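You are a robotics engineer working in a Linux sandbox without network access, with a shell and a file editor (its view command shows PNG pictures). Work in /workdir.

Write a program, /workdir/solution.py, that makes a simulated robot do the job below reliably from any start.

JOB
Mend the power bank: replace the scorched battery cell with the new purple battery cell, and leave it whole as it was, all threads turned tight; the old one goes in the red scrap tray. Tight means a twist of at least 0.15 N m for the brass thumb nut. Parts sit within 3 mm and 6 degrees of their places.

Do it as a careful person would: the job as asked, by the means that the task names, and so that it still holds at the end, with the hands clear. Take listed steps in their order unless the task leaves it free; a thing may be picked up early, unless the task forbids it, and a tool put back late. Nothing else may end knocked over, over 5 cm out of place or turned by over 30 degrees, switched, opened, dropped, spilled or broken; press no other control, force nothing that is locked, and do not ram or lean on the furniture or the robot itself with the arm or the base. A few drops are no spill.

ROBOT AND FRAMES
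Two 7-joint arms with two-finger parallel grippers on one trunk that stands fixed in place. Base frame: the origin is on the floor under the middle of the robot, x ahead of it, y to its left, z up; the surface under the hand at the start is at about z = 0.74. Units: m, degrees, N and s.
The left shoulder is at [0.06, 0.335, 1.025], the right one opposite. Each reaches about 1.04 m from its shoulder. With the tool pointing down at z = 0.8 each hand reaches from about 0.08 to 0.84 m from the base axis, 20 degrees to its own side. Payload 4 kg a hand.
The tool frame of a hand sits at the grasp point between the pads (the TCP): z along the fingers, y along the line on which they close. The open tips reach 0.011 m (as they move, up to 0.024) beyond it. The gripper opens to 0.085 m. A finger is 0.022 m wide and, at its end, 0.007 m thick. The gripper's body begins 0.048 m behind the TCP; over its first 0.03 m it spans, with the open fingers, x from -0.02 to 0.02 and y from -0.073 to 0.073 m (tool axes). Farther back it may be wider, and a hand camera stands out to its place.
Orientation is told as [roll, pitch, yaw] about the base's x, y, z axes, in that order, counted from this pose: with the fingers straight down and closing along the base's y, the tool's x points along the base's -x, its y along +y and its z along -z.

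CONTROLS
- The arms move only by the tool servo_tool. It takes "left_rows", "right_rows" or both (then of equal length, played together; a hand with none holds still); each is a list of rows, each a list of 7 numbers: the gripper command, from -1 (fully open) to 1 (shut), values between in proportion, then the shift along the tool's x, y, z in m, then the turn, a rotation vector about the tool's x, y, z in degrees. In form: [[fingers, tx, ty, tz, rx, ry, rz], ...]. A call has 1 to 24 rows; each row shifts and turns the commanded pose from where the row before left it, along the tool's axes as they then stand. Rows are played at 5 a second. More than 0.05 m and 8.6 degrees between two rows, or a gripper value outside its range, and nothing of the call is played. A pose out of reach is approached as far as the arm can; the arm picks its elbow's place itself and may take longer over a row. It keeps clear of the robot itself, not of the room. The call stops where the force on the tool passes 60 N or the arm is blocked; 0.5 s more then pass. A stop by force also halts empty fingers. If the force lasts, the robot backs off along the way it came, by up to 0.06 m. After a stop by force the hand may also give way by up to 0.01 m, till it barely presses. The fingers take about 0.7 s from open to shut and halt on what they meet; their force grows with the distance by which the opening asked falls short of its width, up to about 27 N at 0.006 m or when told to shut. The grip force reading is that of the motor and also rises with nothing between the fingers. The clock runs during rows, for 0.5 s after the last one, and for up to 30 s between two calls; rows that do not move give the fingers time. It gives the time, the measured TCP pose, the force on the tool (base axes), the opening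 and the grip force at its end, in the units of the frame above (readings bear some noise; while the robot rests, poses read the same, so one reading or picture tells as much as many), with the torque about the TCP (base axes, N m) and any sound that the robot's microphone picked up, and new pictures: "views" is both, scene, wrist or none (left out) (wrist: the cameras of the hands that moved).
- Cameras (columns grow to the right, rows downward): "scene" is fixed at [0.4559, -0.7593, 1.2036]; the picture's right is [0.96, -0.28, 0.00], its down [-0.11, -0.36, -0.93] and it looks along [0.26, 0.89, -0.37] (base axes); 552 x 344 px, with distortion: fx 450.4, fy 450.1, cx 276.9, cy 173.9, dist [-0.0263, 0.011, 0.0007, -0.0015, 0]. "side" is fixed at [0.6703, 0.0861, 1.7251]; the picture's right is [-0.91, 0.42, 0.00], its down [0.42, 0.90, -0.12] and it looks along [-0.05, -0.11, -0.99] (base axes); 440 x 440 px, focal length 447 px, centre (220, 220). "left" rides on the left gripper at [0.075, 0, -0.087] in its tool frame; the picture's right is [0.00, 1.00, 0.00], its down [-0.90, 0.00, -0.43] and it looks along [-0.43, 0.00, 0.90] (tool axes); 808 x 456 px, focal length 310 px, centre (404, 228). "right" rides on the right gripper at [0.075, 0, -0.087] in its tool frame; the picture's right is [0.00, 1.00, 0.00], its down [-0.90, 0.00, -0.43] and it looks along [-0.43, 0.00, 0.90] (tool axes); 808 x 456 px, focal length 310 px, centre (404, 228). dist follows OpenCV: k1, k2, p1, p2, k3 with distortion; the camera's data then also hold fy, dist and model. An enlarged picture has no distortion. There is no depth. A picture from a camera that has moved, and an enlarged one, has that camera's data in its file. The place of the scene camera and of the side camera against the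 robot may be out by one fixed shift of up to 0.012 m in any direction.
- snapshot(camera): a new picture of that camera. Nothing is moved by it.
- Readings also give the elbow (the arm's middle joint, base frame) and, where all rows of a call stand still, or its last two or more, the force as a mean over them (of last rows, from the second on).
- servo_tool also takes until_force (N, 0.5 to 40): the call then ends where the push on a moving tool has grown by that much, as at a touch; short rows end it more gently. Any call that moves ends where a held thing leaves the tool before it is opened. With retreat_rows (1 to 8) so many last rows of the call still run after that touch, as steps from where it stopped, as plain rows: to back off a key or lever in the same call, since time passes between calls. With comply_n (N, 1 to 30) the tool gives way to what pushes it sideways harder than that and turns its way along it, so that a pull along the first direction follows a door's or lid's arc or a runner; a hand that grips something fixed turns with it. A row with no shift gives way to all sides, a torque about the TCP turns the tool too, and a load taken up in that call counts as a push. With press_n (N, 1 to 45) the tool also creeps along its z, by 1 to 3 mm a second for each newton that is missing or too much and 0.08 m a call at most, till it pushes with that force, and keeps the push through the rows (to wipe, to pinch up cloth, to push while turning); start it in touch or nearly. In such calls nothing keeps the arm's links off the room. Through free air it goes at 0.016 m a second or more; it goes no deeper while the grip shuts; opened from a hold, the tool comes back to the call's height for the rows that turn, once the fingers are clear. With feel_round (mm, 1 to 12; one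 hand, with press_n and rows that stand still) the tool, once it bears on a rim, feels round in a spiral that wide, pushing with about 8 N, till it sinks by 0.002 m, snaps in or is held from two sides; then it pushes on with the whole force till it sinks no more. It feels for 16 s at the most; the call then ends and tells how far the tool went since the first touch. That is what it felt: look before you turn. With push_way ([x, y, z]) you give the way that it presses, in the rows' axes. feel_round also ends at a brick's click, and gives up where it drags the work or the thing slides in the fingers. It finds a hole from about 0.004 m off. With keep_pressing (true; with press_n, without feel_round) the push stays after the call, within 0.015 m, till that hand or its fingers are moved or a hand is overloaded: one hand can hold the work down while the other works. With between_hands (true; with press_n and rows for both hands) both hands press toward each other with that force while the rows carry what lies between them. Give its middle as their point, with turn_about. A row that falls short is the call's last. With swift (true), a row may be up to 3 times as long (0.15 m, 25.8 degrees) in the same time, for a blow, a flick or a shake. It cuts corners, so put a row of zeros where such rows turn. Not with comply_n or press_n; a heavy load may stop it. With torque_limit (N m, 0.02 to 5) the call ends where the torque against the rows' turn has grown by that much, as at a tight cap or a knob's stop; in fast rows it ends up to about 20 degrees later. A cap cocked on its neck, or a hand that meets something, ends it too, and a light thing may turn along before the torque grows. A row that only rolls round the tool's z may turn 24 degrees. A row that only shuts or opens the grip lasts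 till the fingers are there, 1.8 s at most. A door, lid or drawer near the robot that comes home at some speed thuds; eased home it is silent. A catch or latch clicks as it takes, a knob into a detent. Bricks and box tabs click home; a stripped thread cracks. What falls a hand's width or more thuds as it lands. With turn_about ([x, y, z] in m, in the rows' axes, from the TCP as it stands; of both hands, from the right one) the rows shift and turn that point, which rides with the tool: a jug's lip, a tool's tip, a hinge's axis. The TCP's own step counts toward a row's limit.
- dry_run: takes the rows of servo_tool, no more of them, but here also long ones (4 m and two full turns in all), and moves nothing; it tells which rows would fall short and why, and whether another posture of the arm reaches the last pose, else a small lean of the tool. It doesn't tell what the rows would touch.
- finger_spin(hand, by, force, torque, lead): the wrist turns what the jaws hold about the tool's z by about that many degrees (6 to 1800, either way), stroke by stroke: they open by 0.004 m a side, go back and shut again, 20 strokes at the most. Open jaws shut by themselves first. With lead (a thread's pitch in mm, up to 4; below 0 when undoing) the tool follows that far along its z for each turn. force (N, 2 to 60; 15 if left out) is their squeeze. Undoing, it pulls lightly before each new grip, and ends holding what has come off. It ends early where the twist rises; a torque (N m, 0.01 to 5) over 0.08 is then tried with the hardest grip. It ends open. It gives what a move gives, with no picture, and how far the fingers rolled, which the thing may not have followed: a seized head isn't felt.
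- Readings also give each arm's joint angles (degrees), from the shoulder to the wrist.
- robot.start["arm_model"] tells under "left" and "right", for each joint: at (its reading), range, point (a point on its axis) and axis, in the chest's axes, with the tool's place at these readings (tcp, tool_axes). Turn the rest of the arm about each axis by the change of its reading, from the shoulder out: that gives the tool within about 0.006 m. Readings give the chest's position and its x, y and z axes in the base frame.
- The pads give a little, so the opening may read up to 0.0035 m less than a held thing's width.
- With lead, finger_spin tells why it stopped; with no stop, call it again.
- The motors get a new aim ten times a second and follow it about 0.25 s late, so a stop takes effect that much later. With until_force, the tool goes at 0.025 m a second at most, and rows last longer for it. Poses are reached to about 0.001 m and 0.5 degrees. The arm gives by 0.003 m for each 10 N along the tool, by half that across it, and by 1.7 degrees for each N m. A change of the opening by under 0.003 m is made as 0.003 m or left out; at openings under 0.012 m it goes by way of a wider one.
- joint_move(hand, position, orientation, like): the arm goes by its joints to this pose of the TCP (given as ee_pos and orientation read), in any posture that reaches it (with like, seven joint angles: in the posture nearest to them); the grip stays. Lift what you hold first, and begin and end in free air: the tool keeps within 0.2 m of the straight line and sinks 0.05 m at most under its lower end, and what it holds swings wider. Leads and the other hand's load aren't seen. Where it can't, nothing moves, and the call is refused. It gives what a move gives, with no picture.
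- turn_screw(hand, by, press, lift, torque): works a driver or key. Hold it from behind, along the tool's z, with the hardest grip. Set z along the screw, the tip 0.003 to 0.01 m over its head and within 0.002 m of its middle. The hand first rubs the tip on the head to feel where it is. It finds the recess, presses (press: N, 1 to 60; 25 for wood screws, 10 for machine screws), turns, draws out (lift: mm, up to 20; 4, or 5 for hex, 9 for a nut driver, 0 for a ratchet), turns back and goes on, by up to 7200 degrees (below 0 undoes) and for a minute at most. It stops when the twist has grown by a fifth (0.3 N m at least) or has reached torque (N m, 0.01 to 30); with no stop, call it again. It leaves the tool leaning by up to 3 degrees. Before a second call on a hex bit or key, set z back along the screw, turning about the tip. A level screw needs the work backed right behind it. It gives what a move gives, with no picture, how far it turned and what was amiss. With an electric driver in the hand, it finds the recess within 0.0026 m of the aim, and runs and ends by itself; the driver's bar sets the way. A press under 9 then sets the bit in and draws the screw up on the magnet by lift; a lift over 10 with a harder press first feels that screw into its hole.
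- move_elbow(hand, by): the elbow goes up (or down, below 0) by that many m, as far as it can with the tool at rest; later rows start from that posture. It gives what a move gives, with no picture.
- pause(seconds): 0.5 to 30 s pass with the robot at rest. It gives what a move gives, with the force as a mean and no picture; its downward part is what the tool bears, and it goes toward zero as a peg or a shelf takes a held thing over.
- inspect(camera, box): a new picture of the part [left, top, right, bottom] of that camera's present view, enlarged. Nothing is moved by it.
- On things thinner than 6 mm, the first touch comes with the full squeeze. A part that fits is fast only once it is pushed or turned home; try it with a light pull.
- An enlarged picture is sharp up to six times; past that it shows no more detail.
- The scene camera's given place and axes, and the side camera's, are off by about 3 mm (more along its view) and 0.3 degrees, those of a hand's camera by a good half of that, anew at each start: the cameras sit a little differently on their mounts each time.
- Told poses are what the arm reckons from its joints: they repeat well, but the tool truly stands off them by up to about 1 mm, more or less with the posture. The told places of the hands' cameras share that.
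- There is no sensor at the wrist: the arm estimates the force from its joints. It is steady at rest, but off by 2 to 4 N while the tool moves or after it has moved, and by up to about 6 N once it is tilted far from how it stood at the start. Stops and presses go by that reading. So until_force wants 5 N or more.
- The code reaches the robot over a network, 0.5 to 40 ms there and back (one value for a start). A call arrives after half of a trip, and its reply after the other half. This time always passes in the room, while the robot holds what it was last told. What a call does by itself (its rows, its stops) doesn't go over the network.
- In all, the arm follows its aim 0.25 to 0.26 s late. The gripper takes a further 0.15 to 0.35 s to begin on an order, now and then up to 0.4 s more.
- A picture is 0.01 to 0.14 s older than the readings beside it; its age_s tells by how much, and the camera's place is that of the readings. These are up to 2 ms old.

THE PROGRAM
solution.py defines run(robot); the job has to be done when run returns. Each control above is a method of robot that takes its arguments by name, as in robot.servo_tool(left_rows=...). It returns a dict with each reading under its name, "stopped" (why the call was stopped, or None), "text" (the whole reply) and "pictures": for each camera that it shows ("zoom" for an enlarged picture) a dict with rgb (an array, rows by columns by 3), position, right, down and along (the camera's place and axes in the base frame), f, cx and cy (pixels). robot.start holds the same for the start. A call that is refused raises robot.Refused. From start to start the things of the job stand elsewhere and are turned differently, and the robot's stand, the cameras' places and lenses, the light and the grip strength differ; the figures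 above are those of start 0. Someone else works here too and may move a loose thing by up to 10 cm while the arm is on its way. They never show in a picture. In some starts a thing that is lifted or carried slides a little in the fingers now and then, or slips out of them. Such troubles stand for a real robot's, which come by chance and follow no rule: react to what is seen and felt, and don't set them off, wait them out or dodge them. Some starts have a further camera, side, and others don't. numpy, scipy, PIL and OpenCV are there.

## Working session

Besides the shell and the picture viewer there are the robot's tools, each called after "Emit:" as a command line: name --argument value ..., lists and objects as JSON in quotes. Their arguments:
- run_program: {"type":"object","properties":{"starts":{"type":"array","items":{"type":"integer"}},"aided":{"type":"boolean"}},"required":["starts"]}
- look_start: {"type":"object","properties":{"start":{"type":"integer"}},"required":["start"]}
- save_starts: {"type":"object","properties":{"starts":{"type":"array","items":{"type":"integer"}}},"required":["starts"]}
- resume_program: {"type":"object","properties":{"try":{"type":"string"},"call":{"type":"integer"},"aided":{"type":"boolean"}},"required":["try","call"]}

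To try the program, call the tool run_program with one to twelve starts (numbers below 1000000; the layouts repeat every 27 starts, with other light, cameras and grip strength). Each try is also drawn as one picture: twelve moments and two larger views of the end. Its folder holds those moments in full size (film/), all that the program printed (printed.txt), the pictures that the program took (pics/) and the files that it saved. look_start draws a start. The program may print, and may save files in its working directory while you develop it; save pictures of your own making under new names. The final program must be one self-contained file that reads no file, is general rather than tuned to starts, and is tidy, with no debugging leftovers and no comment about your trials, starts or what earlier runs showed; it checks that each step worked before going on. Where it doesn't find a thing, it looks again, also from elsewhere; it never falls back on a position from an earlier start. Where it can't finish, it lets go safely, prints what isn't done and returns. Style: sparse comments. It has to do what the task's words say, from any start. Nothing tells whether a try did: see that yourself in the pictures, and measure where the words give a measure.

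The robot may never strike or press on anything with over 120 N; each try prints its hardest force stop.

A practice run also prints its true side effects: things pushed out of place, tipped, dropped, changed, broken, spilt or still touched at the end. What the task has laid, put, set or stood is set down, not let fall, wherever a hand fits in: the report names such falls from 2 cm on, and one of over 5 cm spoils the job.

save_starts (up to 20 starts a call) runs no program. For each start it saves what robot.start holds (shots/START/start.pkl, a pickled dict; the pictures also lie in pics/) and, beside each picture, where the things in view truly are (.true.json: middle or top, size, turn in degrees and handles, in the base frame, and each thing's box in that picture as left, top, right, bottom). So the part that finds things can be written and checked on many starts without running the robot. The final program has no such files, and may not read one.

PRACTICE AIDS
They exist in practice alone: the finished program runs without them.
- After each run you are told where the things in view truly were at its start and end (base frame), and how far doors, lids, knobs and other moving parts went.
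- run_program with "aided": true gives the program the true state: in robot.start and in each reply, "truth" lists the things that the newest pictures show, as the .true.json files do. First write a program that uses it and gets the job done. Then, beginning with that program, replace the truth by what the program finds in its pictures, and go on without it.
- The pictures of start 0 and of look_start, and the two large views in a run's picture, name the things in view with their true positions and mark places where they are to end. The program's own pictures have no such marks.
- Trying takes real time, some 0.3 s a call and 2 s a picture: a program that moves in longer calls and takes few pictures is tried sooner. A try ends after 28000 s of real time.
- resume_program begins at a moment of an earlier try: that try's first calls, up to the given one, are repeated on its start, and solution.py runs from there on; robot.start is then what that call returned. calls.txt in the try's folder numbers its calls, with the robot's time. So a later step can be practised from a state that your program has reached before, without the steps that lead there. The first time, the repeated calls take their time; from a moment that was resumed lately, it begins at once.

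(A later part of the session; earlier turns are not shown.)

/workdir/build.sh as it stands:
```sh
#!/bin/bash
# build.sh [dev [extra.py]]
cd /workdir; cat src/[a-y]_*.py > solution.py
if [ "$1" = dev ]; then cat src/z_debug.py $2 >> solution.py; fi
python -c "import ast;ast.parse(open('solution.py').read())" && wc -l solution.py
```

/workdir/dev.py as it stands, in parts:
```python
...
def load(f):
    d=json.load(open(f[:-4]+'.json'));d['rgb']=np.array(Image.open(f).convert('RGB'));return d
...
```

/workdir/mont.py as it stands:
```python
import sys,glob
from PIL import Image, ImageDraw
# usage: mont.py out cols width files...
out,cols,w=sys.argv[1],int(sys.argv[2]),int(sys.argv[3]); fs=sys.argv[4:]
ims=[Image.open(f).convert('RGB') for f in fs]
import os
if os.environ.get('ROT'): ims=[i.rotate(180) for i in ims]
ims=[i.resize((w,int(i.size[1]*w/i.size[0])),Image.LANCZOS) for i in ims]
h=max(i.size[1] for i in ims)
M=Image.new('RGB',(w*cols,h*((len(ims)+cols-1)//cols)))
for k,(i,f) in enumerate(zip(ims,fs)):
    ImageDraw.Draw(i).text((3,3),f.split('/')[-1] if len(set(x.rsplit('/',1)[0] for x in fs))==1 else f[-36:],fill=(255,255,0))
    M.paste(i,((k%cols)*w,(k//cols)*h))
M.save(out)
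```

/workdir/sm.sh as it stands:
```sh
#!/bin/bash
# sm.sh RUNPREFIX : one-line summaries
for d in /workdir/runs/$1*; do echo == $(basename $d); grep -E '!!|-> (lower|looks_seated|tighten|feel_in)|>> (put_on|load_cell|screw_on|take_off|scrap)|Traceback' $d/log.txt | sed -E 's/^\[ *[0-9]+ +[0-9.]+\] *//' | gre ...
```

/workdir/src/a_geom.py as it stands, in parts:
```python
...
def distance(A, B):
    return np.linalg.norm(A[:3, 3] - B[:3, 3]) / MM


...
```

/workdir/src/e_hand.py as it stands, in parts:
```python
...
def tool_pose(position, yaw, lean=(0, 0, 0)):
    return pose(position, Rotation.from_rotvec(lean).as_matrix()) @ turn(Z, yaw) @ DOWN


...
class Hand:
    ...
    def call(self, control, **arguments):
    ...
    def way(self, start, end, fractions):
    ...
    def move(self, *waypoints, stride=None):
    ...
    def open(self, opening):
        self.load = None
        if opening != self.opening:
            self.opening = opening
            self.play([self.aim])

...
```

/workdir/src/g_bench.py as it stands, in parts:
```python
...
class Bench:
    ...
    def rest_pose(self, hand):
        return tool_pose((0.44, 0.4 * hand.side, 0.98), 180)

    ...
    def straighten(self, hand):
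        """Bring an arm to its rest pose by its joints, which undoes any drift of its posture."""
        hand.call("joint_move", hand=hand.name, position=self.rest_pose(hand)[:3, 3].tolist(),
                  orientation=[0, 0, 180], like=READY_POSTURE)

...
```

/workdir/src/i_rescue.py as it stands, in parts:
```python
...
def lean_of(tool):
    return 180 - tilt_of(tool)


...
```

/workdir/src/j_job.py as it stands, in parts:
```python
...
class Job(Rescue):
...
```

View /workdir/runs/040_start159/film.png

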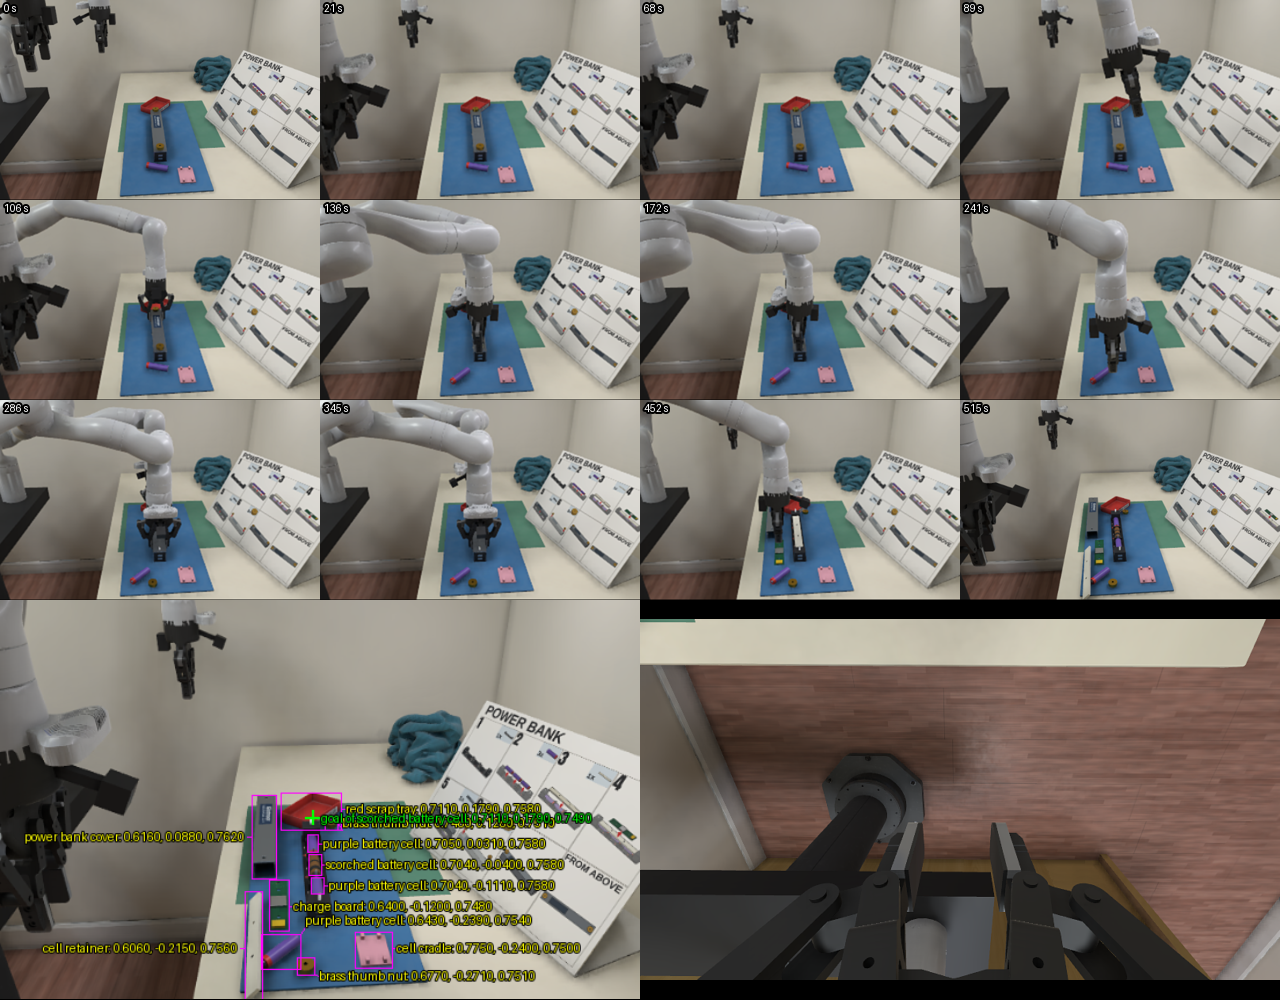

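```bash
cd /workdir && grep -nE '!! ' runs/040_start157/log.txt | cut -c1-120 | head -30; n=$(grep -n 'upper arm' runs/040_start157/log.txt | head -1 | cut -d: -f1); sed -n "$((n-30)),$((n+26))p" runs/040_start157/log.txt | grep -v 'fit#\|!!' | cut -c1-170
```

```text
493:[ 329  664.4] !! close_on the cover is not where it was
494:[ 329  664.4] !! bring_home the cover is not where it was
495:[ 329  664.4] !! put_on the cover is not where it was
546:[ 355  729.9] !! bring_home the cover first had to be brought clear
547:[ 355  729.9] !! put_on the cover first had to be brought clear
771:[ 514 1014.4] !! bring_home the nut slipped from the fingers
772:[ 514 1014.4] !! screw_on the nut slipped from the fingers
817:[ 543 1071.1] !! bring_home the nut slipped from the fingers
818:[ 543 1071.1] !! screw_on the nut slipped from the fingers
888:[ 598 1207.7] !! lay the left arm was stopped: stopped in row 12 (left hand): the arm was blocked (upper arm on some
889:[ 598 1207.7] !! set_right the left arm was stopped: stopped in row 12 (left hand): the arm was blocked (upper arm o
890:[ 598 1207.7] !! recover the left arm was stopped: stopped in row 12 (left hand): the arm was blocked (upper arm on 
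903:[ 602 1215.1] !! lay the left arm was stopped: stopped in row 4 (left hand): the arm was blocked (upper arm on somet
904:[ 602 1215.1] !! recover the left arm was stopped: stopped in row 4 (left hand): the arm was blocked (upper arm on s
[ 573 1147.2]    L servo_ 4  [614.9 164.2 822.9] [-0.4, -45.9, -104.6] F [1.5, 1.3, -2.1] gap 30.8 q7 -59.1    
[ 574 1150.7]    L servo_ 14  [439.8 400.9 978.7] [0.4, 0.0, 179.9] F [-0.3, -0.4, -2.2] gap 30.8 q7 3.2    
[ 575 1152.2]    L joint_ 0  [439.4 400.2 980. ] [0.0, -0.2, 179.8] F [-0.4, 0.8, -1.8] gap 30.8 q7 8.5    
[ 576 1152.9]    R joint_ 0  [ 440.1 -400.   980.3] [-0.1, 0.2, -179.8] F [0.4, 0.3, -0.1] gap 85.2 q7 8.9    
[ 576 1152.9] >> review
[ 577 1155.8]    R servo_ 11  [629.5 -64.3 979.2] [-5.1, 10.6, 179.2] F [0.5, 0.6, 0.4] gap 85.2 q7 -29.3    
[ 578 1155.8] >> locate nut
[ 579 1159.7]    R servo_ 11  [ 440.9 -399.1  979.5] [0.0, -0.2, -180.0] F [-0.4, 0.9, -0.6] gap 85.2 q7 8.8    
[ 580 1162.0]    L servo_ 9  [566.7 145.6 980.4] [4.0, 11.1, -179.3] F [0.1, -1.0, -0.6] gap 30.8 q7 -25.5    
[ 581 1163.5]    L servo_ 1  [566.6 145.8 980.6] [4.2, 11.4, -179.3] F [0.2, -1.1, -1.4] gap 85.2 q7 -25.5    
[ 583 1173.0]    L servo_ 5  [482.2 130.9 889.8] [5.1, 11.0, -179.1] F [0.6, -0.7, -1.3] gap 85.2 q7 -33.4    
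[ 585 1174.9]    L servo_ 6  [610.  234.3 888.7] [2.2, 11.8, -179.5] F [0.7, 0.3, -0.5] gap 85.2 q7 -16.8    
[ 587 1176.9]    L servo_ 7  [612.9  22.7 889. ] [5.8, 10.7, -179.3] F [-0.6, -1.2, -0.3] gap 85.2 q7 -35.3    
[ 588 1176.9] >> set_right nut
[ 588 1176.9] >> choose_grip nut
[ 588 1176.9]    grip 7.4 left [ 15.61  -9.01   1.6    0.   -81.   -30.  ] 35
[ 589 1190.4]    L servo_ 12  [440.6 399.9 980. ] [-0.1, 0.3, -180.0] F [1.3, -0.5, -0.9] gap 85.2 q7 8.2    
[ 590 1191.2]    L joint_ 0  [439.9 400.  980.4] [-0.2, 0.2, 180.0] F [1.1, -0.3, -0.6] gap 85.2 q7 8.1    
[ 591 1192.6]    R joint_ 0  [ 439.3 -400.   980.5] [0.0, -0.2, -180.0] F [-0.3, 0.3, 0.4] gap 85.2 q7 9.0    
[ 592 1194.1]    L servo_ 1  [440.2 400.4 980.5] [0.1, 0.2, -180.0] F [0.8, 0.0, -0.5] gap 35.5 q7 8.5    
[ 593 1197.9]    L servo_ 16  [608.  129.2 824.8] [0.3, 9.2, 73.1] F [0.5, 0.4, -2.1] gap 35.5 q7 76.5    
[ 593 1197.9] >> shut_round nut
[ 594 1199.0]    L servo_ 3  [606.8 126.  799.8] [0.4, 9.1, 73.2] F [0.5, -1.1, -0.8] gap 35.5 q7 75.9    
[ 595 1201.1]    L servo_ 8 {'until_force': 6} [605.6 121.7 775.4] [0.4, 9.1, 73.2] F [0.5, -0.3, -0.5] gap 35.5 q7 75.3    
[ 596 1202.4]    L servo_ 1  [605.6 121.7 775.5] [0.4, 9.2, 73.2] F [0.4, -0.4, -0.2] gap 24.8 q7 75.4    
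[ 597 1204.5]    L servo_ 8  [606.1 122.2 804.9] [0.3, 9.2, 73.2] F [0.7, -0.1, -1.8] gap 24.8 q7 75.7    
[ 597 1204.5] >> lay left
[ 598 1207.7]    L servo_ 13  [601.4 128.4 810.8] [-2.5, 59.2, 101.6] F [1.5, -1.4, 1.0] gap 24.8 q7 90.4 stopped in row 12 (left hand): the arm was blocked (upper arm on
[ 598 1207.7]       text: the left upper arm leant on something, up to 67 N | hardest press of base, trunk or arm so far: 62 N | stops so far: 1
[ 598 1207.7] >> recover
[ 598 1207.7] >> lay left
[ 599 1209.8]    L servo_ 6  [603.1 129.1 798.3] [-1.3, 59.1, 103.3] F [1.2, -0.8, -0.8] gap 24.8 q7 90.6    
[ 599 1209.8]       text: the left upper arm leant on something, up to 34 N | hardest press of base, trunk or arm so far: 62 N | stops so far: 1
[ 599 1209.8] >> lower
[ 600 1212.5]    L servo_ 11 {'until_force': 6} [603.2 128.2 767.1] [-1.5, 59.2, 102.9] F [0.1, 0.8, 3.8] gap 24.8 q7 92.5    
[ 600 1212.5]       text: the left upper arm leant on something, up to 44 N | hardest press of base, trunk or arm so far: 62 N | stops so far: 1
[ 600 1212.5]    -> lower 0.95
[ 601 1213.8]    L servo_ 1  [604.2 128.7 766.8] [-1.7, 59.1, 102.4] F [1.3, -1.1, -1.3] gap 34.8 q7 92.4    
[ 601 1213.8]       text: the left upper arm leant on something, up to 39 N | hardest press of base, trunk or arm so far: 62 N | stops so far: 1
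[ 602 1215.1]    L servo_ 6  [595.2 124.4 766.7] [-1.3, 59.2, 102.0] F [1.7, 1.5, 1.2] gap 34.8 q7 92.5 stopped in row 4 (left hand): the arm was blocked (upper arm on so
[ 602 1215.1]       text: the left upper arm leant on something, up to 69 N | hardest press of base, trunk or arm so far: 67 N | stops so far: 2
[ 602 1215.1] >> recover
[ 603 1216.4]    L servo_ 4  [595.5 124.7 816.3] [-1.4, 59.2, 101.9] F [0.7, 0.1, -1.6] gap 34.8 q7 88.9    
[ 603 1216.4]       text: the left upper arm leant on something, up to 38 N | hardest press of base, trunk or arm so far: 67 N | stops so far: 2
[ 603 1216.4] >> review
[ 604 1219.9]    L servo_ 15  [440.7 400.7 979.6] [0.1, 0.1, -179.8] F [0.4, 0.3, -2.2] gap 34.8 q7 3.9    
[ 604 1219.9]       text: hardest press of base, trunk or arm so far: 67 N | stops so far: 2
[ 605 1223.4]    R servo_ 11  [629.6 -64.3 981.2] [-5.4, 10.6, 179.6] F [-0.1, 0.3, -0.5] gap 85.2 q7 -28.3    
[ 605 1223.4]       text: hardest press of base, trunk or arm so far: 67 N | stops so far: 2
```

View /workdir/runs/040_start157/film.png

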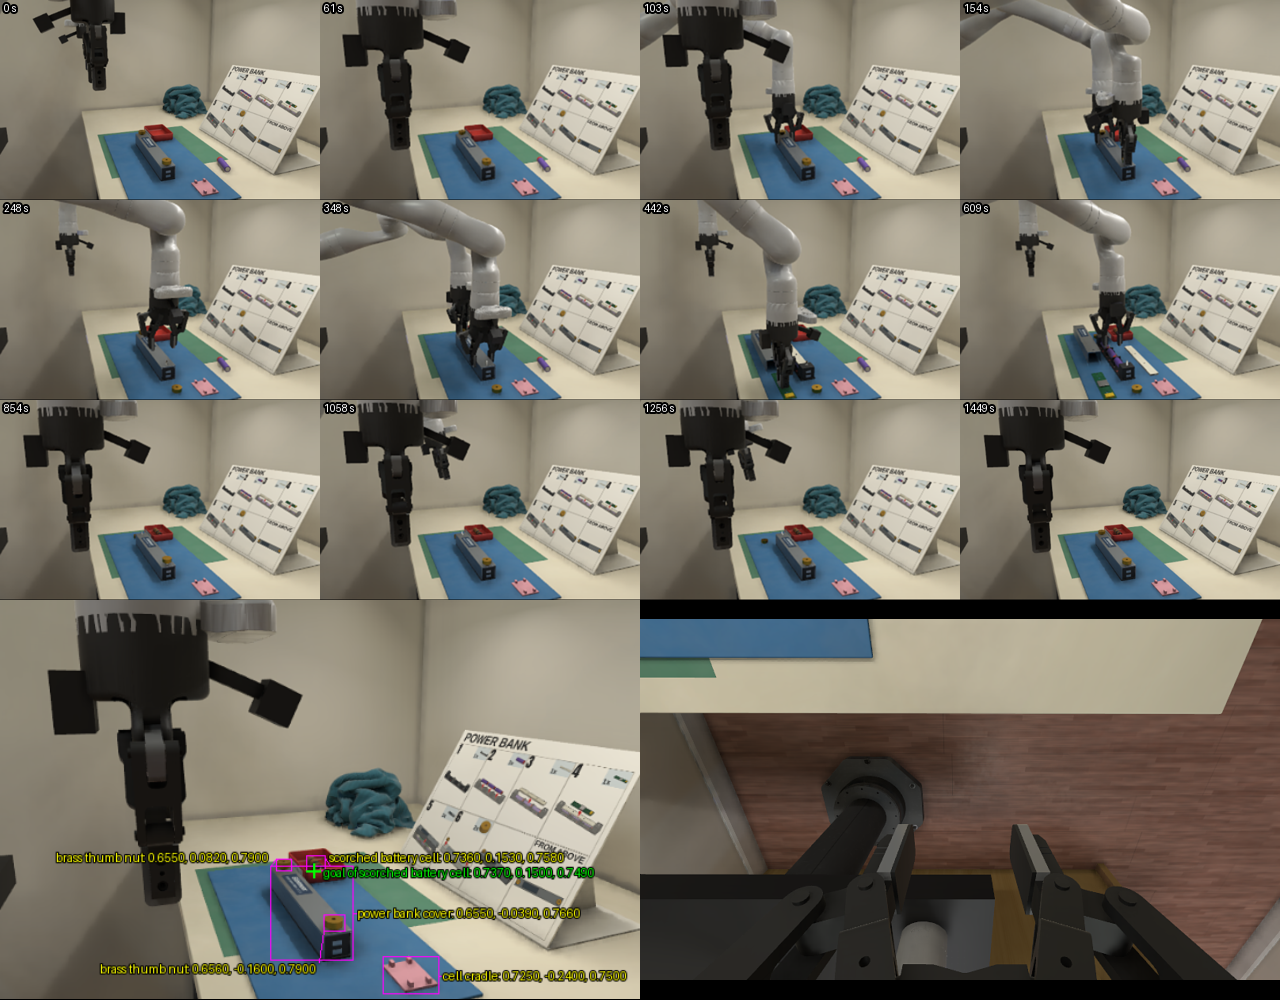

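```bash
cd /workdir && grep -l 'leant on' runs/*/log.txt | while read f; do echo "$f $(grep -c 'leant on' $f): $(grep -B1 -m1 'leant on' $f | cut -c1-95 | tr '\n' ' ')"; done; ls runs/040_start157; sed -n '596,600p' runs/040_start157/calls.txt | cut -c1-300; cat x_arm.py | head -40; python - <<'E'
import pickle
s=pickle.load(open('/workdir/shots/22/start.pkl','rb'))
print(s['arm_model'])
E
```

```text
runs/030_start302/log.txt 6: [ 195  470.7]    L servo_ 14  [526.8 139.5 928.9] [78.0, 0.1, 179.8] F [-2.8, -0.1, -2.6] gap 5 [ 195  470.7]       text: the left forearm leant on something, up to 16 N | stops so far: 1 
runs/030_start304/log.txt 2: [ 194  462.6]    L servo_ 14  [470.9 173.7 938.1] [65.0, 0.5, 179.6] F [-2.6, 2.5, -0.4] gap 51 [ 194  462.6]       text: the left upper arm leant on something, up to 71 N | hardest press of  
runs/030_start305/log.txt 1: [ 189  445.1]    L servo_ 14  [473.2 145.9 930.2] [73.7, 0.5, 180.0] F [-1.3, 0.8, 0.9] gap 51. [ 189  445.1]       text: the left upper arm leant on something, up to 47 N | hardest press of  
runs/030_start307/log.txt 1: [ 187  463.6]    L servo_ 14  [465.7 212.6 948.7] [53.4, 1.1, 178.9] F [2.0, 0.6, 0.9] gap 51.2 [ 187  463.6]       text: the left upper arm leant on something, up to 92 N | hardest press of  
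runs/030_start311/log.txt 3: [ 189  462.9]    L servo_ 14  [476.6 132.4 929.4] [78.6, -0.2, 179.9] F [-0.6, -2.7, 4.4] gap 5 [ 189  462.9]       text: the left upper arm leant on something, up to 21 N | stops so far: 1 
runs/032_start322/log.txt 1: [ 182  501.2]    L servo_ 14  [475.6 123.1 926.5] [86.6, 0.3, 179.3] F [0.2, 1.2, 1.1] gap 61.1 [ 182  501.2]       text: the left upper arm leant on something, up to 25 N | stops so far: 1 
runs/033_start322/log.txt 2: [   4  509.2]    L servo_ 4  [477.3 131.  925.5] [85.0, 0.4, 179.2] F [0.2, 0.4, 1.5] gap 61.1  [   4  509.2]       text: the left upper arm leant on something, up to 34 N | stops so far: 1 
runs/040_start157/log.txt 6: [ 598 1207.7]    L servo_ 13  [601.4 128.4 810.8] [-2.5, 59.2, 101.6] F [1.5, -1.4, 1.0] gap 24 [ 598 1207.7]       text: the left upper arm leant on something, up to 67 N | hardest press of  
calls.txt
film
film.png
fits.pkl
log.txt
pics
printed.txt
solution.py
596 1202.4 s servo_tool
597 1204.5 s servo_tool
598 1207.7 s servo_tool
599 1209.8 s servo_tool
600 1212.5 s servo_tool

def run(robot):
    job = Job(robot); L, R = job.hands
    L.opening, R.opening = 61, 0
    def show(tag, h):
        r = robot.pause(seconds=0.5)
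        print(tag, h.name[0], np.round(r[h.name + "_joint angles"]), np.round(r[h.name + "_elbow"], 2), _sh(h.pose)[:3].round(), round(lean_of(h.pose)))
    show("giver", R); show("start", L)
    for x, y, z in ((0.479, 0.12, 0.92), (0.6, 0.12, 0.92)):
        end = tool_pose((x, y, z), 180, np.radians(-90) * X); start = L.aim
        try:
            for T in L.way(start, end, (0.33, 0.66, 0.85, 1)): L.move(T); show(f"{x}", L)
        except Setback as e: print(str(e)[:90]); show("stop", L)
        L.move(raised(job.rest_pose(L), 0)); job.straighten(L); show("home", L)
{'left': {'at': [-34.98, 26.93, -83.43, 87.88, 26.82, 88.96, 131.87], 'range': [[-175.0, 175.0], [-126.0, 126.0], [-175.0, 175.0], [2.0, 145.0], [-175.0, 175.0], [-117.0, 117.0], [-175.0, 175.0]], 'point': [[0.06, 0.33, -0.1284], [0.0569, 0.3344, 0.0], [0.1313, 0.3943, 0.1876], [0.2052, 0.4451, 0.378], [0.3399, 0.2859, 0.377], [0.4104, 0.2068, 0.375], [0.4103, 0.2069, 0.2075]], 'axis': [[0.0, 0.0, -1.0], [-0.5733, 0.8193, 0.0], [0.3711, 0.2597, 0.8915], [0.66, 0.6016, -0.45], [0.6665, -0.7453, -0.0188], [0.7454, 0.6666, 0.0012], [0.0005, 0.0013, -1.0]], 'slides': [False, False, False, False, False, False, False], 'tcp': [0.4104, 0.2071, 0.0655], 'tool_axes': [[-1.0, 0.0011, -0.0005], [0.0011, 1.0, 0.0013], [0.0005, 0.0013, -1.0]]}, 'right': {'at': [-25.6, 30.61, -59.49, 88.31, 26.82, 76.48, 143.2], 'range': [[-175.0, 175.0], [-126.0, 126.0], [-175.0, 175.0], [2.0, 145.0], [-175.0, 175.0], [-117.0, 117.0], [-175.0, 175.0]], 'point': [[0.06, -0.33, -0.1284], [0.0577, -0.3348, 0.0], [0.1515, -0.3869, 0.1811], [0.2453, -0.4282, 0.3649], [0.4049, -0.3021, 0.3192], [0.4874, -0.2404, 0.2945], [0.4874, -0.2402, 0.127]], 'axis': [[0.0, 0.0, 1.0], [0.4321, 0.9018, 0.0], [-0.4592, 0.22, -0.8607], [-0.4493, 0.7783, 0.4387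], [-0.7796, -0.5814, 0.233], [-0.5978, 0.8016, -0.0001], [-0.0007, -0.0004, 1.0]], 'slides': [False, False, False, False, False, False, False], 'tcp': [0.4875, -0.2401, -0.015], 'tool_axes': [[-1.0, 0.0014, -0.0007], [0.0014, 1.0, 0.0004], [0.0007, 0.0004, -1.0]]}}
```

```bash
cd /workdir && ls shots | head -40 | tr '\n' ' '; python mont.py /tmp/m.png 4 400 $(for s in 0 1 2 3 5 8 11 13 16 19 22 25; do echo shots/$s/pics/000_scene.png; done) ; ls shots/0/pics; cat probe.sh
```

```text
0 1 10 11 12 13 14 15 16 17 18 19 2 20 21 22 23 24 25 26 3 4 5 6 7 8 9 000_left.json
000_left.png
000_left.true.json
000_right.json
000_right.png
000_right.true.json
000_scene.json
000_scene.png
000_scene.true.json
000_side.json
000_side.png
000_side.true.json
#!/bin/bash
# probe.sh extra.py : dev build that can be resumed (no start pictures needed)
cd /workdir; ./build.sh dev $1
python - <<'P'
s=open('/workdir/solution.py').read()
s=s.replace('''        picture = robot.start["pictures"][name]\n''','''        picture = robot.snapshot(camera=name)["pictures"][name]; robot.start.setdefault("pictures", {})[name] = picture\n''')
open('/workdir/solution.py','w').write(s)
P
```

View /tmp/m.png

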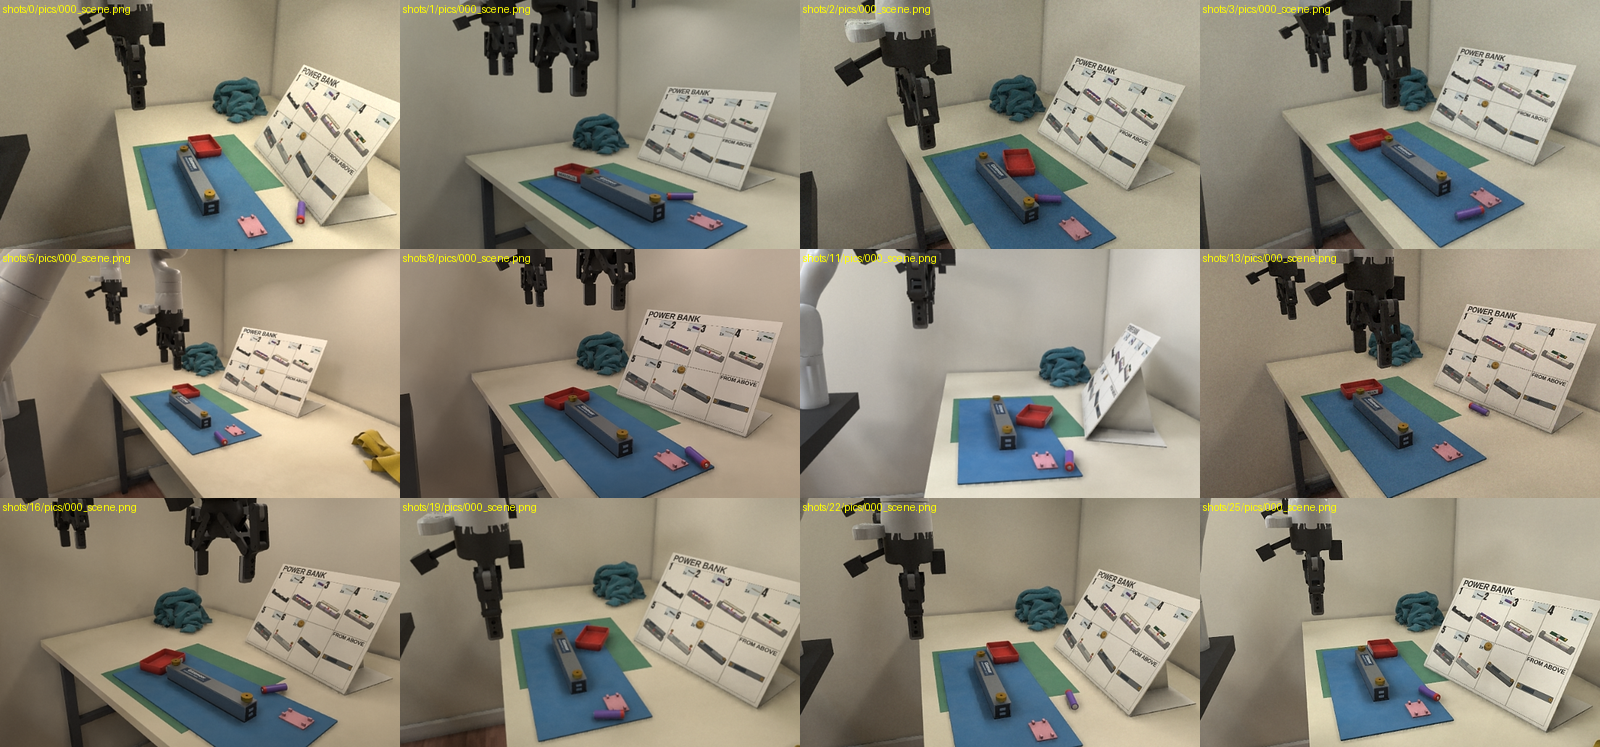

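```bash
cd /workdir && python - <<'E'
import pickle, json, numpy as np
for s,(u,v) in {0:(115,110),22:(908-800,615-498),25:(1303-1200,622-498),16:(42,640-498),19:(488-400,588-498),1:(466-400,156)}.items():
    p=pickle.load(open(f'shots/{s}/start.pkl','rb'))['pictures']['scene']
    k=552/400
    d=np.array(p['along'])+np.array(p['right'])*(u*k-p['cx'])/p['f']+np.array(p['down'])*(v*k-p['cy'])/p['f']
    P=np.array(p['position'])+d*(0.74-p['position'][2])/d[2]
    t=json.load(open(f'shots/{s}/pics/000_scene.true.json'))
    t=t if isinstance(t,list) else t.get('things',t)
    b=[x for x in t if x['name']=='power bank cover'][0]
    c=b.get('centre') or b.get('middle')
    print(s,P.round(3),np.round(c,3),(P-c).round(3)[:2])
ys=[]
for s in range(27):
    t=json.load(open(f'shots/{s}/pics/000_scene.true.json')); t=t if isinstance(t,list) else t.get('things',t)
    b=[x for x in t if x['name']=='power bank cover'][0]; c=b.get('centre') or b.get('middle'); ys.append((s,round(c[0],3),round(c[1],2)))
print(ys)
E
cat > x_arm.py <<'E'

def run(robot):
    job = Job(robot); L, R = job.hands
    def show(tag, h):
        r = robot.pause(seconds=0.5)
        print(tag, h.name[0], np.round(r[h.name + "_joint angles"]).astype(int), np.round(r[h.name + "_elbow"], 2), round(lean_of(h.pose)))
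    for h in (L, R): job.straighten(h)
    show("home", R)
    def go(h, end, lift, tag):
        try:
            for T in h.way(h.aim, end, (0.33, 0.66, 1)):
                h.move(T)
                if lift:
                    p = h.pose; r = h.call("move_elbow", hand=h.name, by=lift)
                show(tag, h)
            if lift: print(r["stopped"], [l for l in r["text"].split("\n") if not l.startswith(("left", "right", "chest"))], distance(p, h.pose))
        except Setback as e: print(str(e)[:160]); show("stop", h)
        h.move(job.rest_pose(h)); show("back", h); job.straighten(h)
    h = R
    for lift in (0, 0.1):
        h.move(tool_pose((0.6, -0.125, 0.9), 287)); show("down", h)
        go(h, tool_pose((0.6, -0.125, 0.9), 260, np.radians(60) * X), lift, f"nut{lift}")
        go(h, tool_pose((0.57, -0.1, 0.95), 180, np.radians(90) * X), lift, f"over{lift}")
E
./build.sh dev x_arm.py
```

```text
0 [0.479 0.625 0.74 ] [ 0.655 -0.04   0.766] [-0.176  0.665]
22 [0.436 0.689 0.74 ] [ 0.655 -0.04   0.766] [-0.219  0.729]
25 [0.431 0.58  0.74 ] [ 0.605 -0.09   0.766] [-0.174  0.67 ]
16 [0.432 0.61  0.74 ] [ 0.605 -0.09   0.766] [-0.173  0.7  ]
19 [0.444 0.696 0.74 ] [ 0.655 -0.09   0.766] [-0.211  0.786]
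1 [0.552 0.742 0.74 ] [0.705 0.06  0.766] [-0.153  0.682]
[(0, 0.655, -0.04), (1, 0.705, 0.06), (2, 0.605, 0.11), (3, 0.655, 0.06), (4, 0.655, -0.04), (5, 0.655, 0.01), (6, 0.605, 0.06), (7, 0.605, -0.04), (8, 0.555, -0.09), (9, 0.605, 0.11), (10, 0.655, -0.09), (11, 0.655, 0.06), (12, 0.655, 0.11), (13, 0.655, 0.11), (14, 0.555, -0.04), (15, 0.605, 0.11), (16, 0.605, -0.09), (17, 0.605, -0.09), (18, 0.555, 0.06), (19, 0.655, -0.09), (20, 0.555, 0.11), (21, 0.605, -0.04), (22, 0.655, -0.04), (23, 0.655, 0.06), (24, 0.705, -0.04), (25, 0.605, -0.09), (26, 0.555, -0.04)]
2248 solution.py
```

Emit:
run_program --starts '[22]' --aided true

```text
start 22: the program ran to its end; ended at 90 s after 49 calls; force stops 0; side effects: none; picture: runs/041_start22/film.png
truly, at the start (base frame, m): power bank cover middle [0.655, -0.04, 0.766], turned -90.0 degrees; purple battery cell middle [0.837, -0.147, 0.749], turned 78.0 degrees; brass thumb nut middle [0.655, 0.081, 0.79], turned -90.0 degrees; brass thumb nut middle [0.655, -0.161, 0.79], turned -90.0 degrees; red scrap tray inside top [0.737, 0.15, 0.749], turned -90.0 degrees; cell cradle middle [0.725, -0.24, 0.75], turned -90.0 degrees; power bank middle [0.655, -0.04, 0.77], turned -90.0 degrees; blue work mat middle [0.665, -0.04, 0.742], turned -90.0 degrees
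truly, at the end (base frame, m): power bank cover middle [0.655, -0.04, 0.766], turned -90.0 degrees; purple battery cell middle [0.837, -0.147, 0.749], turned 78.0 degrees; brass thumb nut middle [0.655, 0.081, 0.79], turned -90.0 degrees; brass thumb nut middle [0.655, -0.161, 0.79], turned -90.0 degrees; red scrap tray inside top [0.737, 0.15, 0.749], turned -90.0 degrees; cell cradle middle [0.725, -0.24, 0.75], turned -90.0 degrees; red scrap tray middle [0.737, 0.15, 0.758], turned -90.0 degrees
home r [-18  15  -9 102   3  63   8] [ 0.16 -0.37  1.43] 0
down r [  6  47 -32  68  24  71  70] [ 0.37 -0.31  1.31] 0
nut0 r [-10  47 -40  77  12  57  74] [ 0.36 -0.39  1.31] 20
nut0 r [-25  55 -51  83   0  49  82] [ 0.36 -0.48  1.27] 40
nut0 r [-36  68 -60  84  -9  48  88] [ 0.37 -0.56  1.19] 60
back r [-26  16 -20 102   6  63   4] [ 0.16 -0.38  1.43] 0
over0 r [-27  25 -14  98 -25  67  25] [ 0.22 -0.42  1.41] 30
over0 r [-32  43 -24  96 -45  68  39] [ 0.3  -0.49  1.33] 59
over0 r [-29  68 -36  90 -60  69  54] [ 0.4  -0.53  1.18] 90
back r [-16  15  -7 102   2  63   9] [ 0.16 -0.37  1.43] 0
down r [  6  47 -30  69  23  70  71] [ 0.36 -0.3   1.32] 0
nut0.1 r [  3  42 -14  78 -12  57  91] [ 0.34 -0.32  1.34] 19
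nut0.1 r [-10  45 -18  83 -33  56 106] [ 0.35 -0.38  1.32] 40
nut0.1 r [-12  52 -10  85 -58  67 122] [ 0.38 -0.41  1.28] 60
None ['time: 64.1'] 0.6164414002968635
back r [ 13  16  30 103  -9  64  20] [ 0.18 -0.31  1.43] 0
over0.1 r [-26  25 -13  98 -25  67  25] [ 0.22 -0.41  1.41] 30
over0.1 r [-28  42 -18  96 -49  70  41] [ 0.3  -0.47  1.34] 60
over0.1 r [-14  62  -9  91 -78  88  62] [ 0.42 -0.43  1.22] 90
None ['time: 82.7'] 0.4690415759823889
back r [  7  15  22 103  -6  64  17] [ 0.17 -0.32  1.43] 0
```

```bash
cd /workdir; n=$(grep -n 'does not reach' runs/040_start151/log.txt | head -1 | cut -d: -f1); sed -n "$((n-24)),$((n+22))p" runs/040_start151/log.txt | grep -v '>> ' | cut -c1-175; ./sm.sh 040 | cut -c1-700
```

```text
[ 470  873.2]    L servo_ 4  [527.5  93.  825.2] [0.2, -0.2, -168.8] F [0.0, -0.9, 0.1] gap 24.8 q7 -44.7    
[ 471  874.9]    L servo_ 6  [603.7  30.1 830.2] [0.1, -0.2, -168.8] F [0.6, -0.1, 0.5] gap 24.8 q7 -44.6    
[ 473  874.9] fit#83 nut pic [78, 77] play 7 score 1.00 [603.89  30.05 803.74  -0.16   0.42  11.08] moved [ 0.27 -0.04  0.42 -0.06  0.22 -0.12]  0.1s
[ 473  874.9]    held [  0.02   0.16  26.32 179.96   0.04   0.12] nominal [  0.    -0.    26.88 180.     0.    -0.  ]
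[ 474  876.2]    L servo_ 3  [603.7  30.3 830.7] [0.1, -0.2, -168.8] F [1.0, 0.3, 0.6] gap 24.8 q7 -44.6    
[ 475  877.4]    L servo_ 3  [603.4  30.5 823.4] [0.1, -0.2, -168.8] F [0.8, 0.4, 0.7] gap 24.8 q7 -44.6    
[ 476  878.3]    L servo_ 2  [603.4  30.4 824.5] [0.1, -0.2, -168.8] F [1.1, 0.3, 0.8] gap 24.8 q7 -44.6    
[ 477  879.3]    L servo_ 2  [604.1  31.5 824.4] [0.1, -0.2, -168.8] F [0.8, -0.2, 0.6] gap 24.8 q7 -44.5    
[ 478  880.2]    L servo_ 2  [603.1  30.5 824.1] [0.1, -0.2, -168.8] F [-0.1, 0.0, 0.7] gap 24.8 q7 -44.6    
[ 479  882.1]    L servo_ 6 {'until_force': 6} [604.3  30.7 815.9] [0.1, -0.1, -168.8] F [0.9, 0.3, 1.1] gap 24.8 q7 -44.6 stopped in row 6 (left hand): TOUCH   
[ 479  882.1]    -> lower 0.58
[ 480  883.2]    L servo_ 1  [603.5  31.2 815.7] [0.1, -0.1, -168.8] F [0.9, 0.4, -0.5] gap 36.0 q7 -44.6    
[ 481  884.6]    L servo_ 4  [603.6  31.  865.8] [0.2, -0.1, -168.8] F [-0.2, -0.2, -0.3] gap 36.0 q7 -44.1    
[ 481  884.6]    grip 7.4 right [ -0.   -85.86  37.69 180.     5.   -90.  ] 51
[ 482  885.7]    R servo_ 1  [ 440.4 -400.3  985.4] [0.1, -0.2, -179.9] F [0.2, -0.7, 0.2] gap 50.8 q7 2.8    
[ 483  888.9]    L servo_ 12  [440.1 400.8 980.4] [-0.2, 0.0, 179.9] F [1.7, -0.3, -0.4] gap 36.0 q7 7.8    
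[ 484  892.2]    R servo_ 14  [ 603.1 -179.8  840.6] [0.1, -4.8, 90.1] F [0.1, -0.9, -0.2] gap 50.8 q7 -101.6    
[ 485  892.2] fit#84 cover pic [79] play 9 score 0.84 [604.09 -89.11 749.25   0.45   0.03  -0.24] moved [ 0.45  0.52  0.25  0.45  0.03 -0.19]  0.2s
[ 486  893.6]    R servo_ 3  [ 603.3 -177.8  815.4] [0.2, -4.8, 90.0] F [1.1, -0.7, -1.1] gap 50.8 q7 -101.4    
[ 487  895.1]    R servo_ 5  [ 603.6 -177.5  816.3] [0.2, -4.8, 90.0] F [1.0, -0.8, -1.0] gap 50.8 q7 -101.4    
[ 487  895.1] !! close_on the right hand does not reach its place
[ 487  895.1] !! screw_on the right hand does not reach its place
[ 488  896.5]    R servo_ 4  [ 603.4 -177.6  866.6] [0.1, -4.8, 90.0] F [0.5, -0.9, -0.7] gap 50.8 q7 -101.7    
[ 489  899.8]    R servo_ 14  [ 577.1 -107.3  983.8] [-4.5, 10.7, 179.8] F [0.6, 0.4, 0.4] gap 50.8 q7 -34.7    
[ 490  901.2]    R servo_ 1  [ 576.6 -108.1  983.4] [-4.5, 10.7, 179.8] F [0.5, -0.8, -0.2] gap 84.8 q7 -34.7    
[ 491  901.2] fit#85 cover pic [80] play 9 score 0.89 [603.79 -90.39 749.18   0.07   0.02  -0.37] moved [-0.3  -1.32  0.18  0.07  0.02 -0.13]  0.2s
[ 491  901.2] fit#86 tray pic [80] play 9 score 0.74 [627.43 116.92 749.9    0.17  -0.27 -73.5 ] moved [ 3.1  -1.05  1.35 -0.04 -0.05 -0.18]  0.1s
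[ 491  901.2] fit#87 cradle pic [80] play 9 score 0.98 [ 674.17 -291.74  745.91    0.05   -0.02   -0.09] moved [-0.28 -0.93  0.91  0.05 -0.02  0.11]  0.1s
[ 492  904.2]    R servo_ 10  [ 439.4 -399.9  985.5] [0.1, 0.1, -179.9] F [0.3, -0.5, 0.1] gap 84.8 q7 3.5    
[ 493  907.3]    L servo_ 12  [603.7  30.7 840.8] [-0.1, 0.1, 179.4] F [0.3, 1.0, 0.1] gap 36.0 q7 -33.7    
[ 494  908.4]    L servo_ 1  [603.7  30.8 840.8] [-0.1, 0.1, 179.4] F [0.5, 1.4, 0.0] gap 0.0 q7 -33.6    
[ 495  910.4]    L servo_ 9 {'until_force': 6} [603.6  30.7 825.5] [-0.1, 0.0, 179.4] F [0.6, 0.6, 2.0] gap 0.0 q7 -33.7 stopped in row 7 (left hand): TOUCH   
[ 495  910.4]    -> lower 4.36
[ 496  911.5]    L servo_ 3  [604.2  30.2 845.2] [-0.1, 0.1, 179.4] F [0.4, 0.6, 0.6] gap 0.0 q7 -33.5    
[ 497  912.9]    L servo_ 1  [604.2  30.2 845.3] [0.0, 0.1, 179.4] F [0.4, 0.6, 0.4] gap 36.0 q7 -33.5    
[ 497  912.9]    -> nut_height 4.36
== 040_start150
L-2.68;L-3.18;-cover;L-0.62;-board;L0.63;-retainer;L1.09;scrap_cell;L1.03;L4.81;load_cell;L-5.81;L0.09;L-0.08;off1.0;+retainer;L-0.54;off1.0;+board;!! +the board is not where it was;+board;L0.35;off1.0;+cover;L0.27;off1.0;screw_on nut;L0.23;tighten 1.0;L-0.24;screw_on nut;L0.43;tighten 1.0;L-0.04;
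== 040_start151
L-3.08;L-3.08;-cover;L-0.32;-board;L1.63;-retainer;L0.09;scrap_cell;L1.03;L-3.71;load_cell;L-5.69;L-0.09;L0.39;off1.0;+retainer;L-0.59;off1.0;+board;L0.85;off1.0;+cover;L19.06;L23.57;L-0.06;off1.0;screw_on nut;L0.47;tighten 1.0;L-0.54;screw_on nut;L0.58;!! screw_on the right hand does not reach its place;screw_on nut;L4.36;tighten 1.0;L-0.44;
== 040_start152
L-2.18;L-1.48;-cover;L0.08;-board;L2.43;-retainer;L0.89;scrap_cell;L1.43;L-0.42;load_cell;L7.35;L7.12;L6.23;!! load_cell the new cell does not go into its place;L0.47;load_cell;L-6.12;L0.28;L0.36;off1.0;+retainer;L-0.03;off1.0;+board;!! +the board slipped from the fingers;L-6.65;+board;L-0.14;off1.0;+cover;L0.65;off1.0;screw_on nut;L0.02;tighten 1.0;L0.26;screw_on nut;L0.4;tighten 1.0;L-0.64;
== 040_start153
L-3.08;L-3.18;-cover;L-0.32;-board;L0.53;-retainer;L0.69;scrap_cell;L0.93;L-3.55;load_cell;L-5.76;L0.44;L-0.55;off1.0;+retainer;L-0.62;off1.0;+board;L-0.01;off1.0;+cover;L0.88;off1.0;screw_on nut;L0.51;tighten 1.0;L-0.74;screw_on nut;L-0.18;tighten 1.0;L0.26;
== 040_start154
L-2.48;L-3.18;-cover;L-0.12;-board;L1.43;-retainer;L0.89;scrap_cell;L1.63;L0.3;load_cell;L-0.82;L-4.84;L0.36;L0.17;off1.0;+retainer;L0.98;off1.0;+board;L0.15;off1.0;+cover;L0.02;off1.0;screw_on nut;L-0.45;tighten 1.0;L0.46;screw_on nut;L0.38;tighten 1.0;L-0.54;
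== 040_start155
L-3.18;L-3.18;-cover;L-0.72;-board;L0.53;-retainer;L0.29;scrap_cell;L0.63;L5.18;!! scrap_cell the scorched cell does not lie where it was put;scrap_cell;load_cell;L-5.72;L-0.42;L0.21;off1.0;+retainer;L-0.9;off1.0;+board;L0.31;off1.0;+cover;L0.12;off1.0;screw_on nut;L0.04;tighten 1.0;L-0.64;screw_on nut;L1.46;tighten 1.0;L-0.14;
== 040_start156
L-2.88;L-1.78;-cover;L-0.62;-board;L0.93;-retainer;L0.29;scrap_cell;L0.63;L-0.37;load_cell;L-6.4;L0.3;L-0.13;off1.0;+retainer;L-0.25;off1.0;+board;L0.69;off1.0;+cover;L0.02;off1.0;screw_on nut;L0.14;tighten 1.0;L-0.34;screw_on nut;L0.84;tighten 1.0;L1.26;
== 040_start157
L-3.08;L-2.78;-cover;L0.08;-board;L0.63;-retainer;L1.89;scrap_cell;L0.53;L-0.02;load_cell;L0.74;L-5.68;L0.22;L-1.02;off1.0;+retainer;L0.34;off1.0;+board;L0.91;off1.0;+cover;!! +the cover is not where it was;+cover;L-0.94;!! +the cover first had to be brought clear;+cover;L0.23;off1.0;screw_on nut;L0.15;tighten 1.0;L-0.64;screw_on nut;!! screw_on the nut slipped from the fingers;screw_on nut;!! screw_on the nut slipped from the fingers;L-0.86;!! lay the left arm was stopped: stopped in row 12 (left hand): the arm was blocked (upper arm on something outside); the commanded pose is now the measured one;!! set_right the left arm was stopped: stopped in row 12 (left hand): the arm was blocked (up
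== 040_start158
L-2.88;L-2.98;-cover;L-0.02;-board;L0.83;-retainer;L-0.01;scrap_cell;L1.03;L-0.67;load_cell;!! load_cell the new cell is not where it was;load_cell;L-0.08;L-5.86;L0.54;L0.18;off1.0;+retainer;L0.03;off1.0;+board;L-0.35;off1.0;+cover;L28.22;L31.2;feel_in 0.3;off1.0;screw_on nut;L0.12;tighten 1.0;L-0.24;screw_on nut;L0.23;tighten 1.0;L-0.34;
== 040_start159
L-3.18;L-3.58;-cover;L-0.62;-board;L0.73;-retainer;L18.29;!! -something is in the way of the retainer;L12.29;!! recover something is in the way of the retainer;L17.19;!! recover something is in the way of the retainer;L15.69;!! recover something is in the way of the retainer;L14.19;!! recover something is in the way of the retainer;L12.99;!! recover something is in the way of the retainer;L12.19;!! recover something is in the way of the retainer;L12.29;!! recover something is in the way of the retainer;L12.09;
== 040_start160
L-2.88;L-3.38;-cover;L-0.02;-board;L1.03;-retainer;L0.49;scrap_cell;L0.73;L0.48;load_cell;L-6.06;L-0.06;L0.03;off1.0;+retainer;L-0.7;off1.0;+board;L-0.52;off1.0;+cover;L21.2;L20.9;L1.26;off1.0;screw_on nut;L0.25;tighten 1.0;L-0.34;screw_on nut;L-0.3;tighten 1.0;L-0.34;
== 040_start161
L-3.08;L-2.08;-cover;L3.88;-board;L0.93;-retainer;L0.29;scrap_cell;L1.03;L0.33;load_cell;L0.15;L6.7;L5.87;L6.07;!! load_cell the new cell does not go into its place;L-0.28;load_cell;L-5.33;L0.17;L-0.53;off1.0;+retainer;L-0.78;off1.0;+board;L-0.4;off1.0;+cover;L32.22;feel_in 16.12;L16.1;L1.29;off1.0;screw_on nut;!! screw_on the nut slipped from the fingers;screw_on nut;L0.28;tighten 1.0;L-0.34;screw_on nut;L-0.59;tighten 1.0;L0.16;
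```

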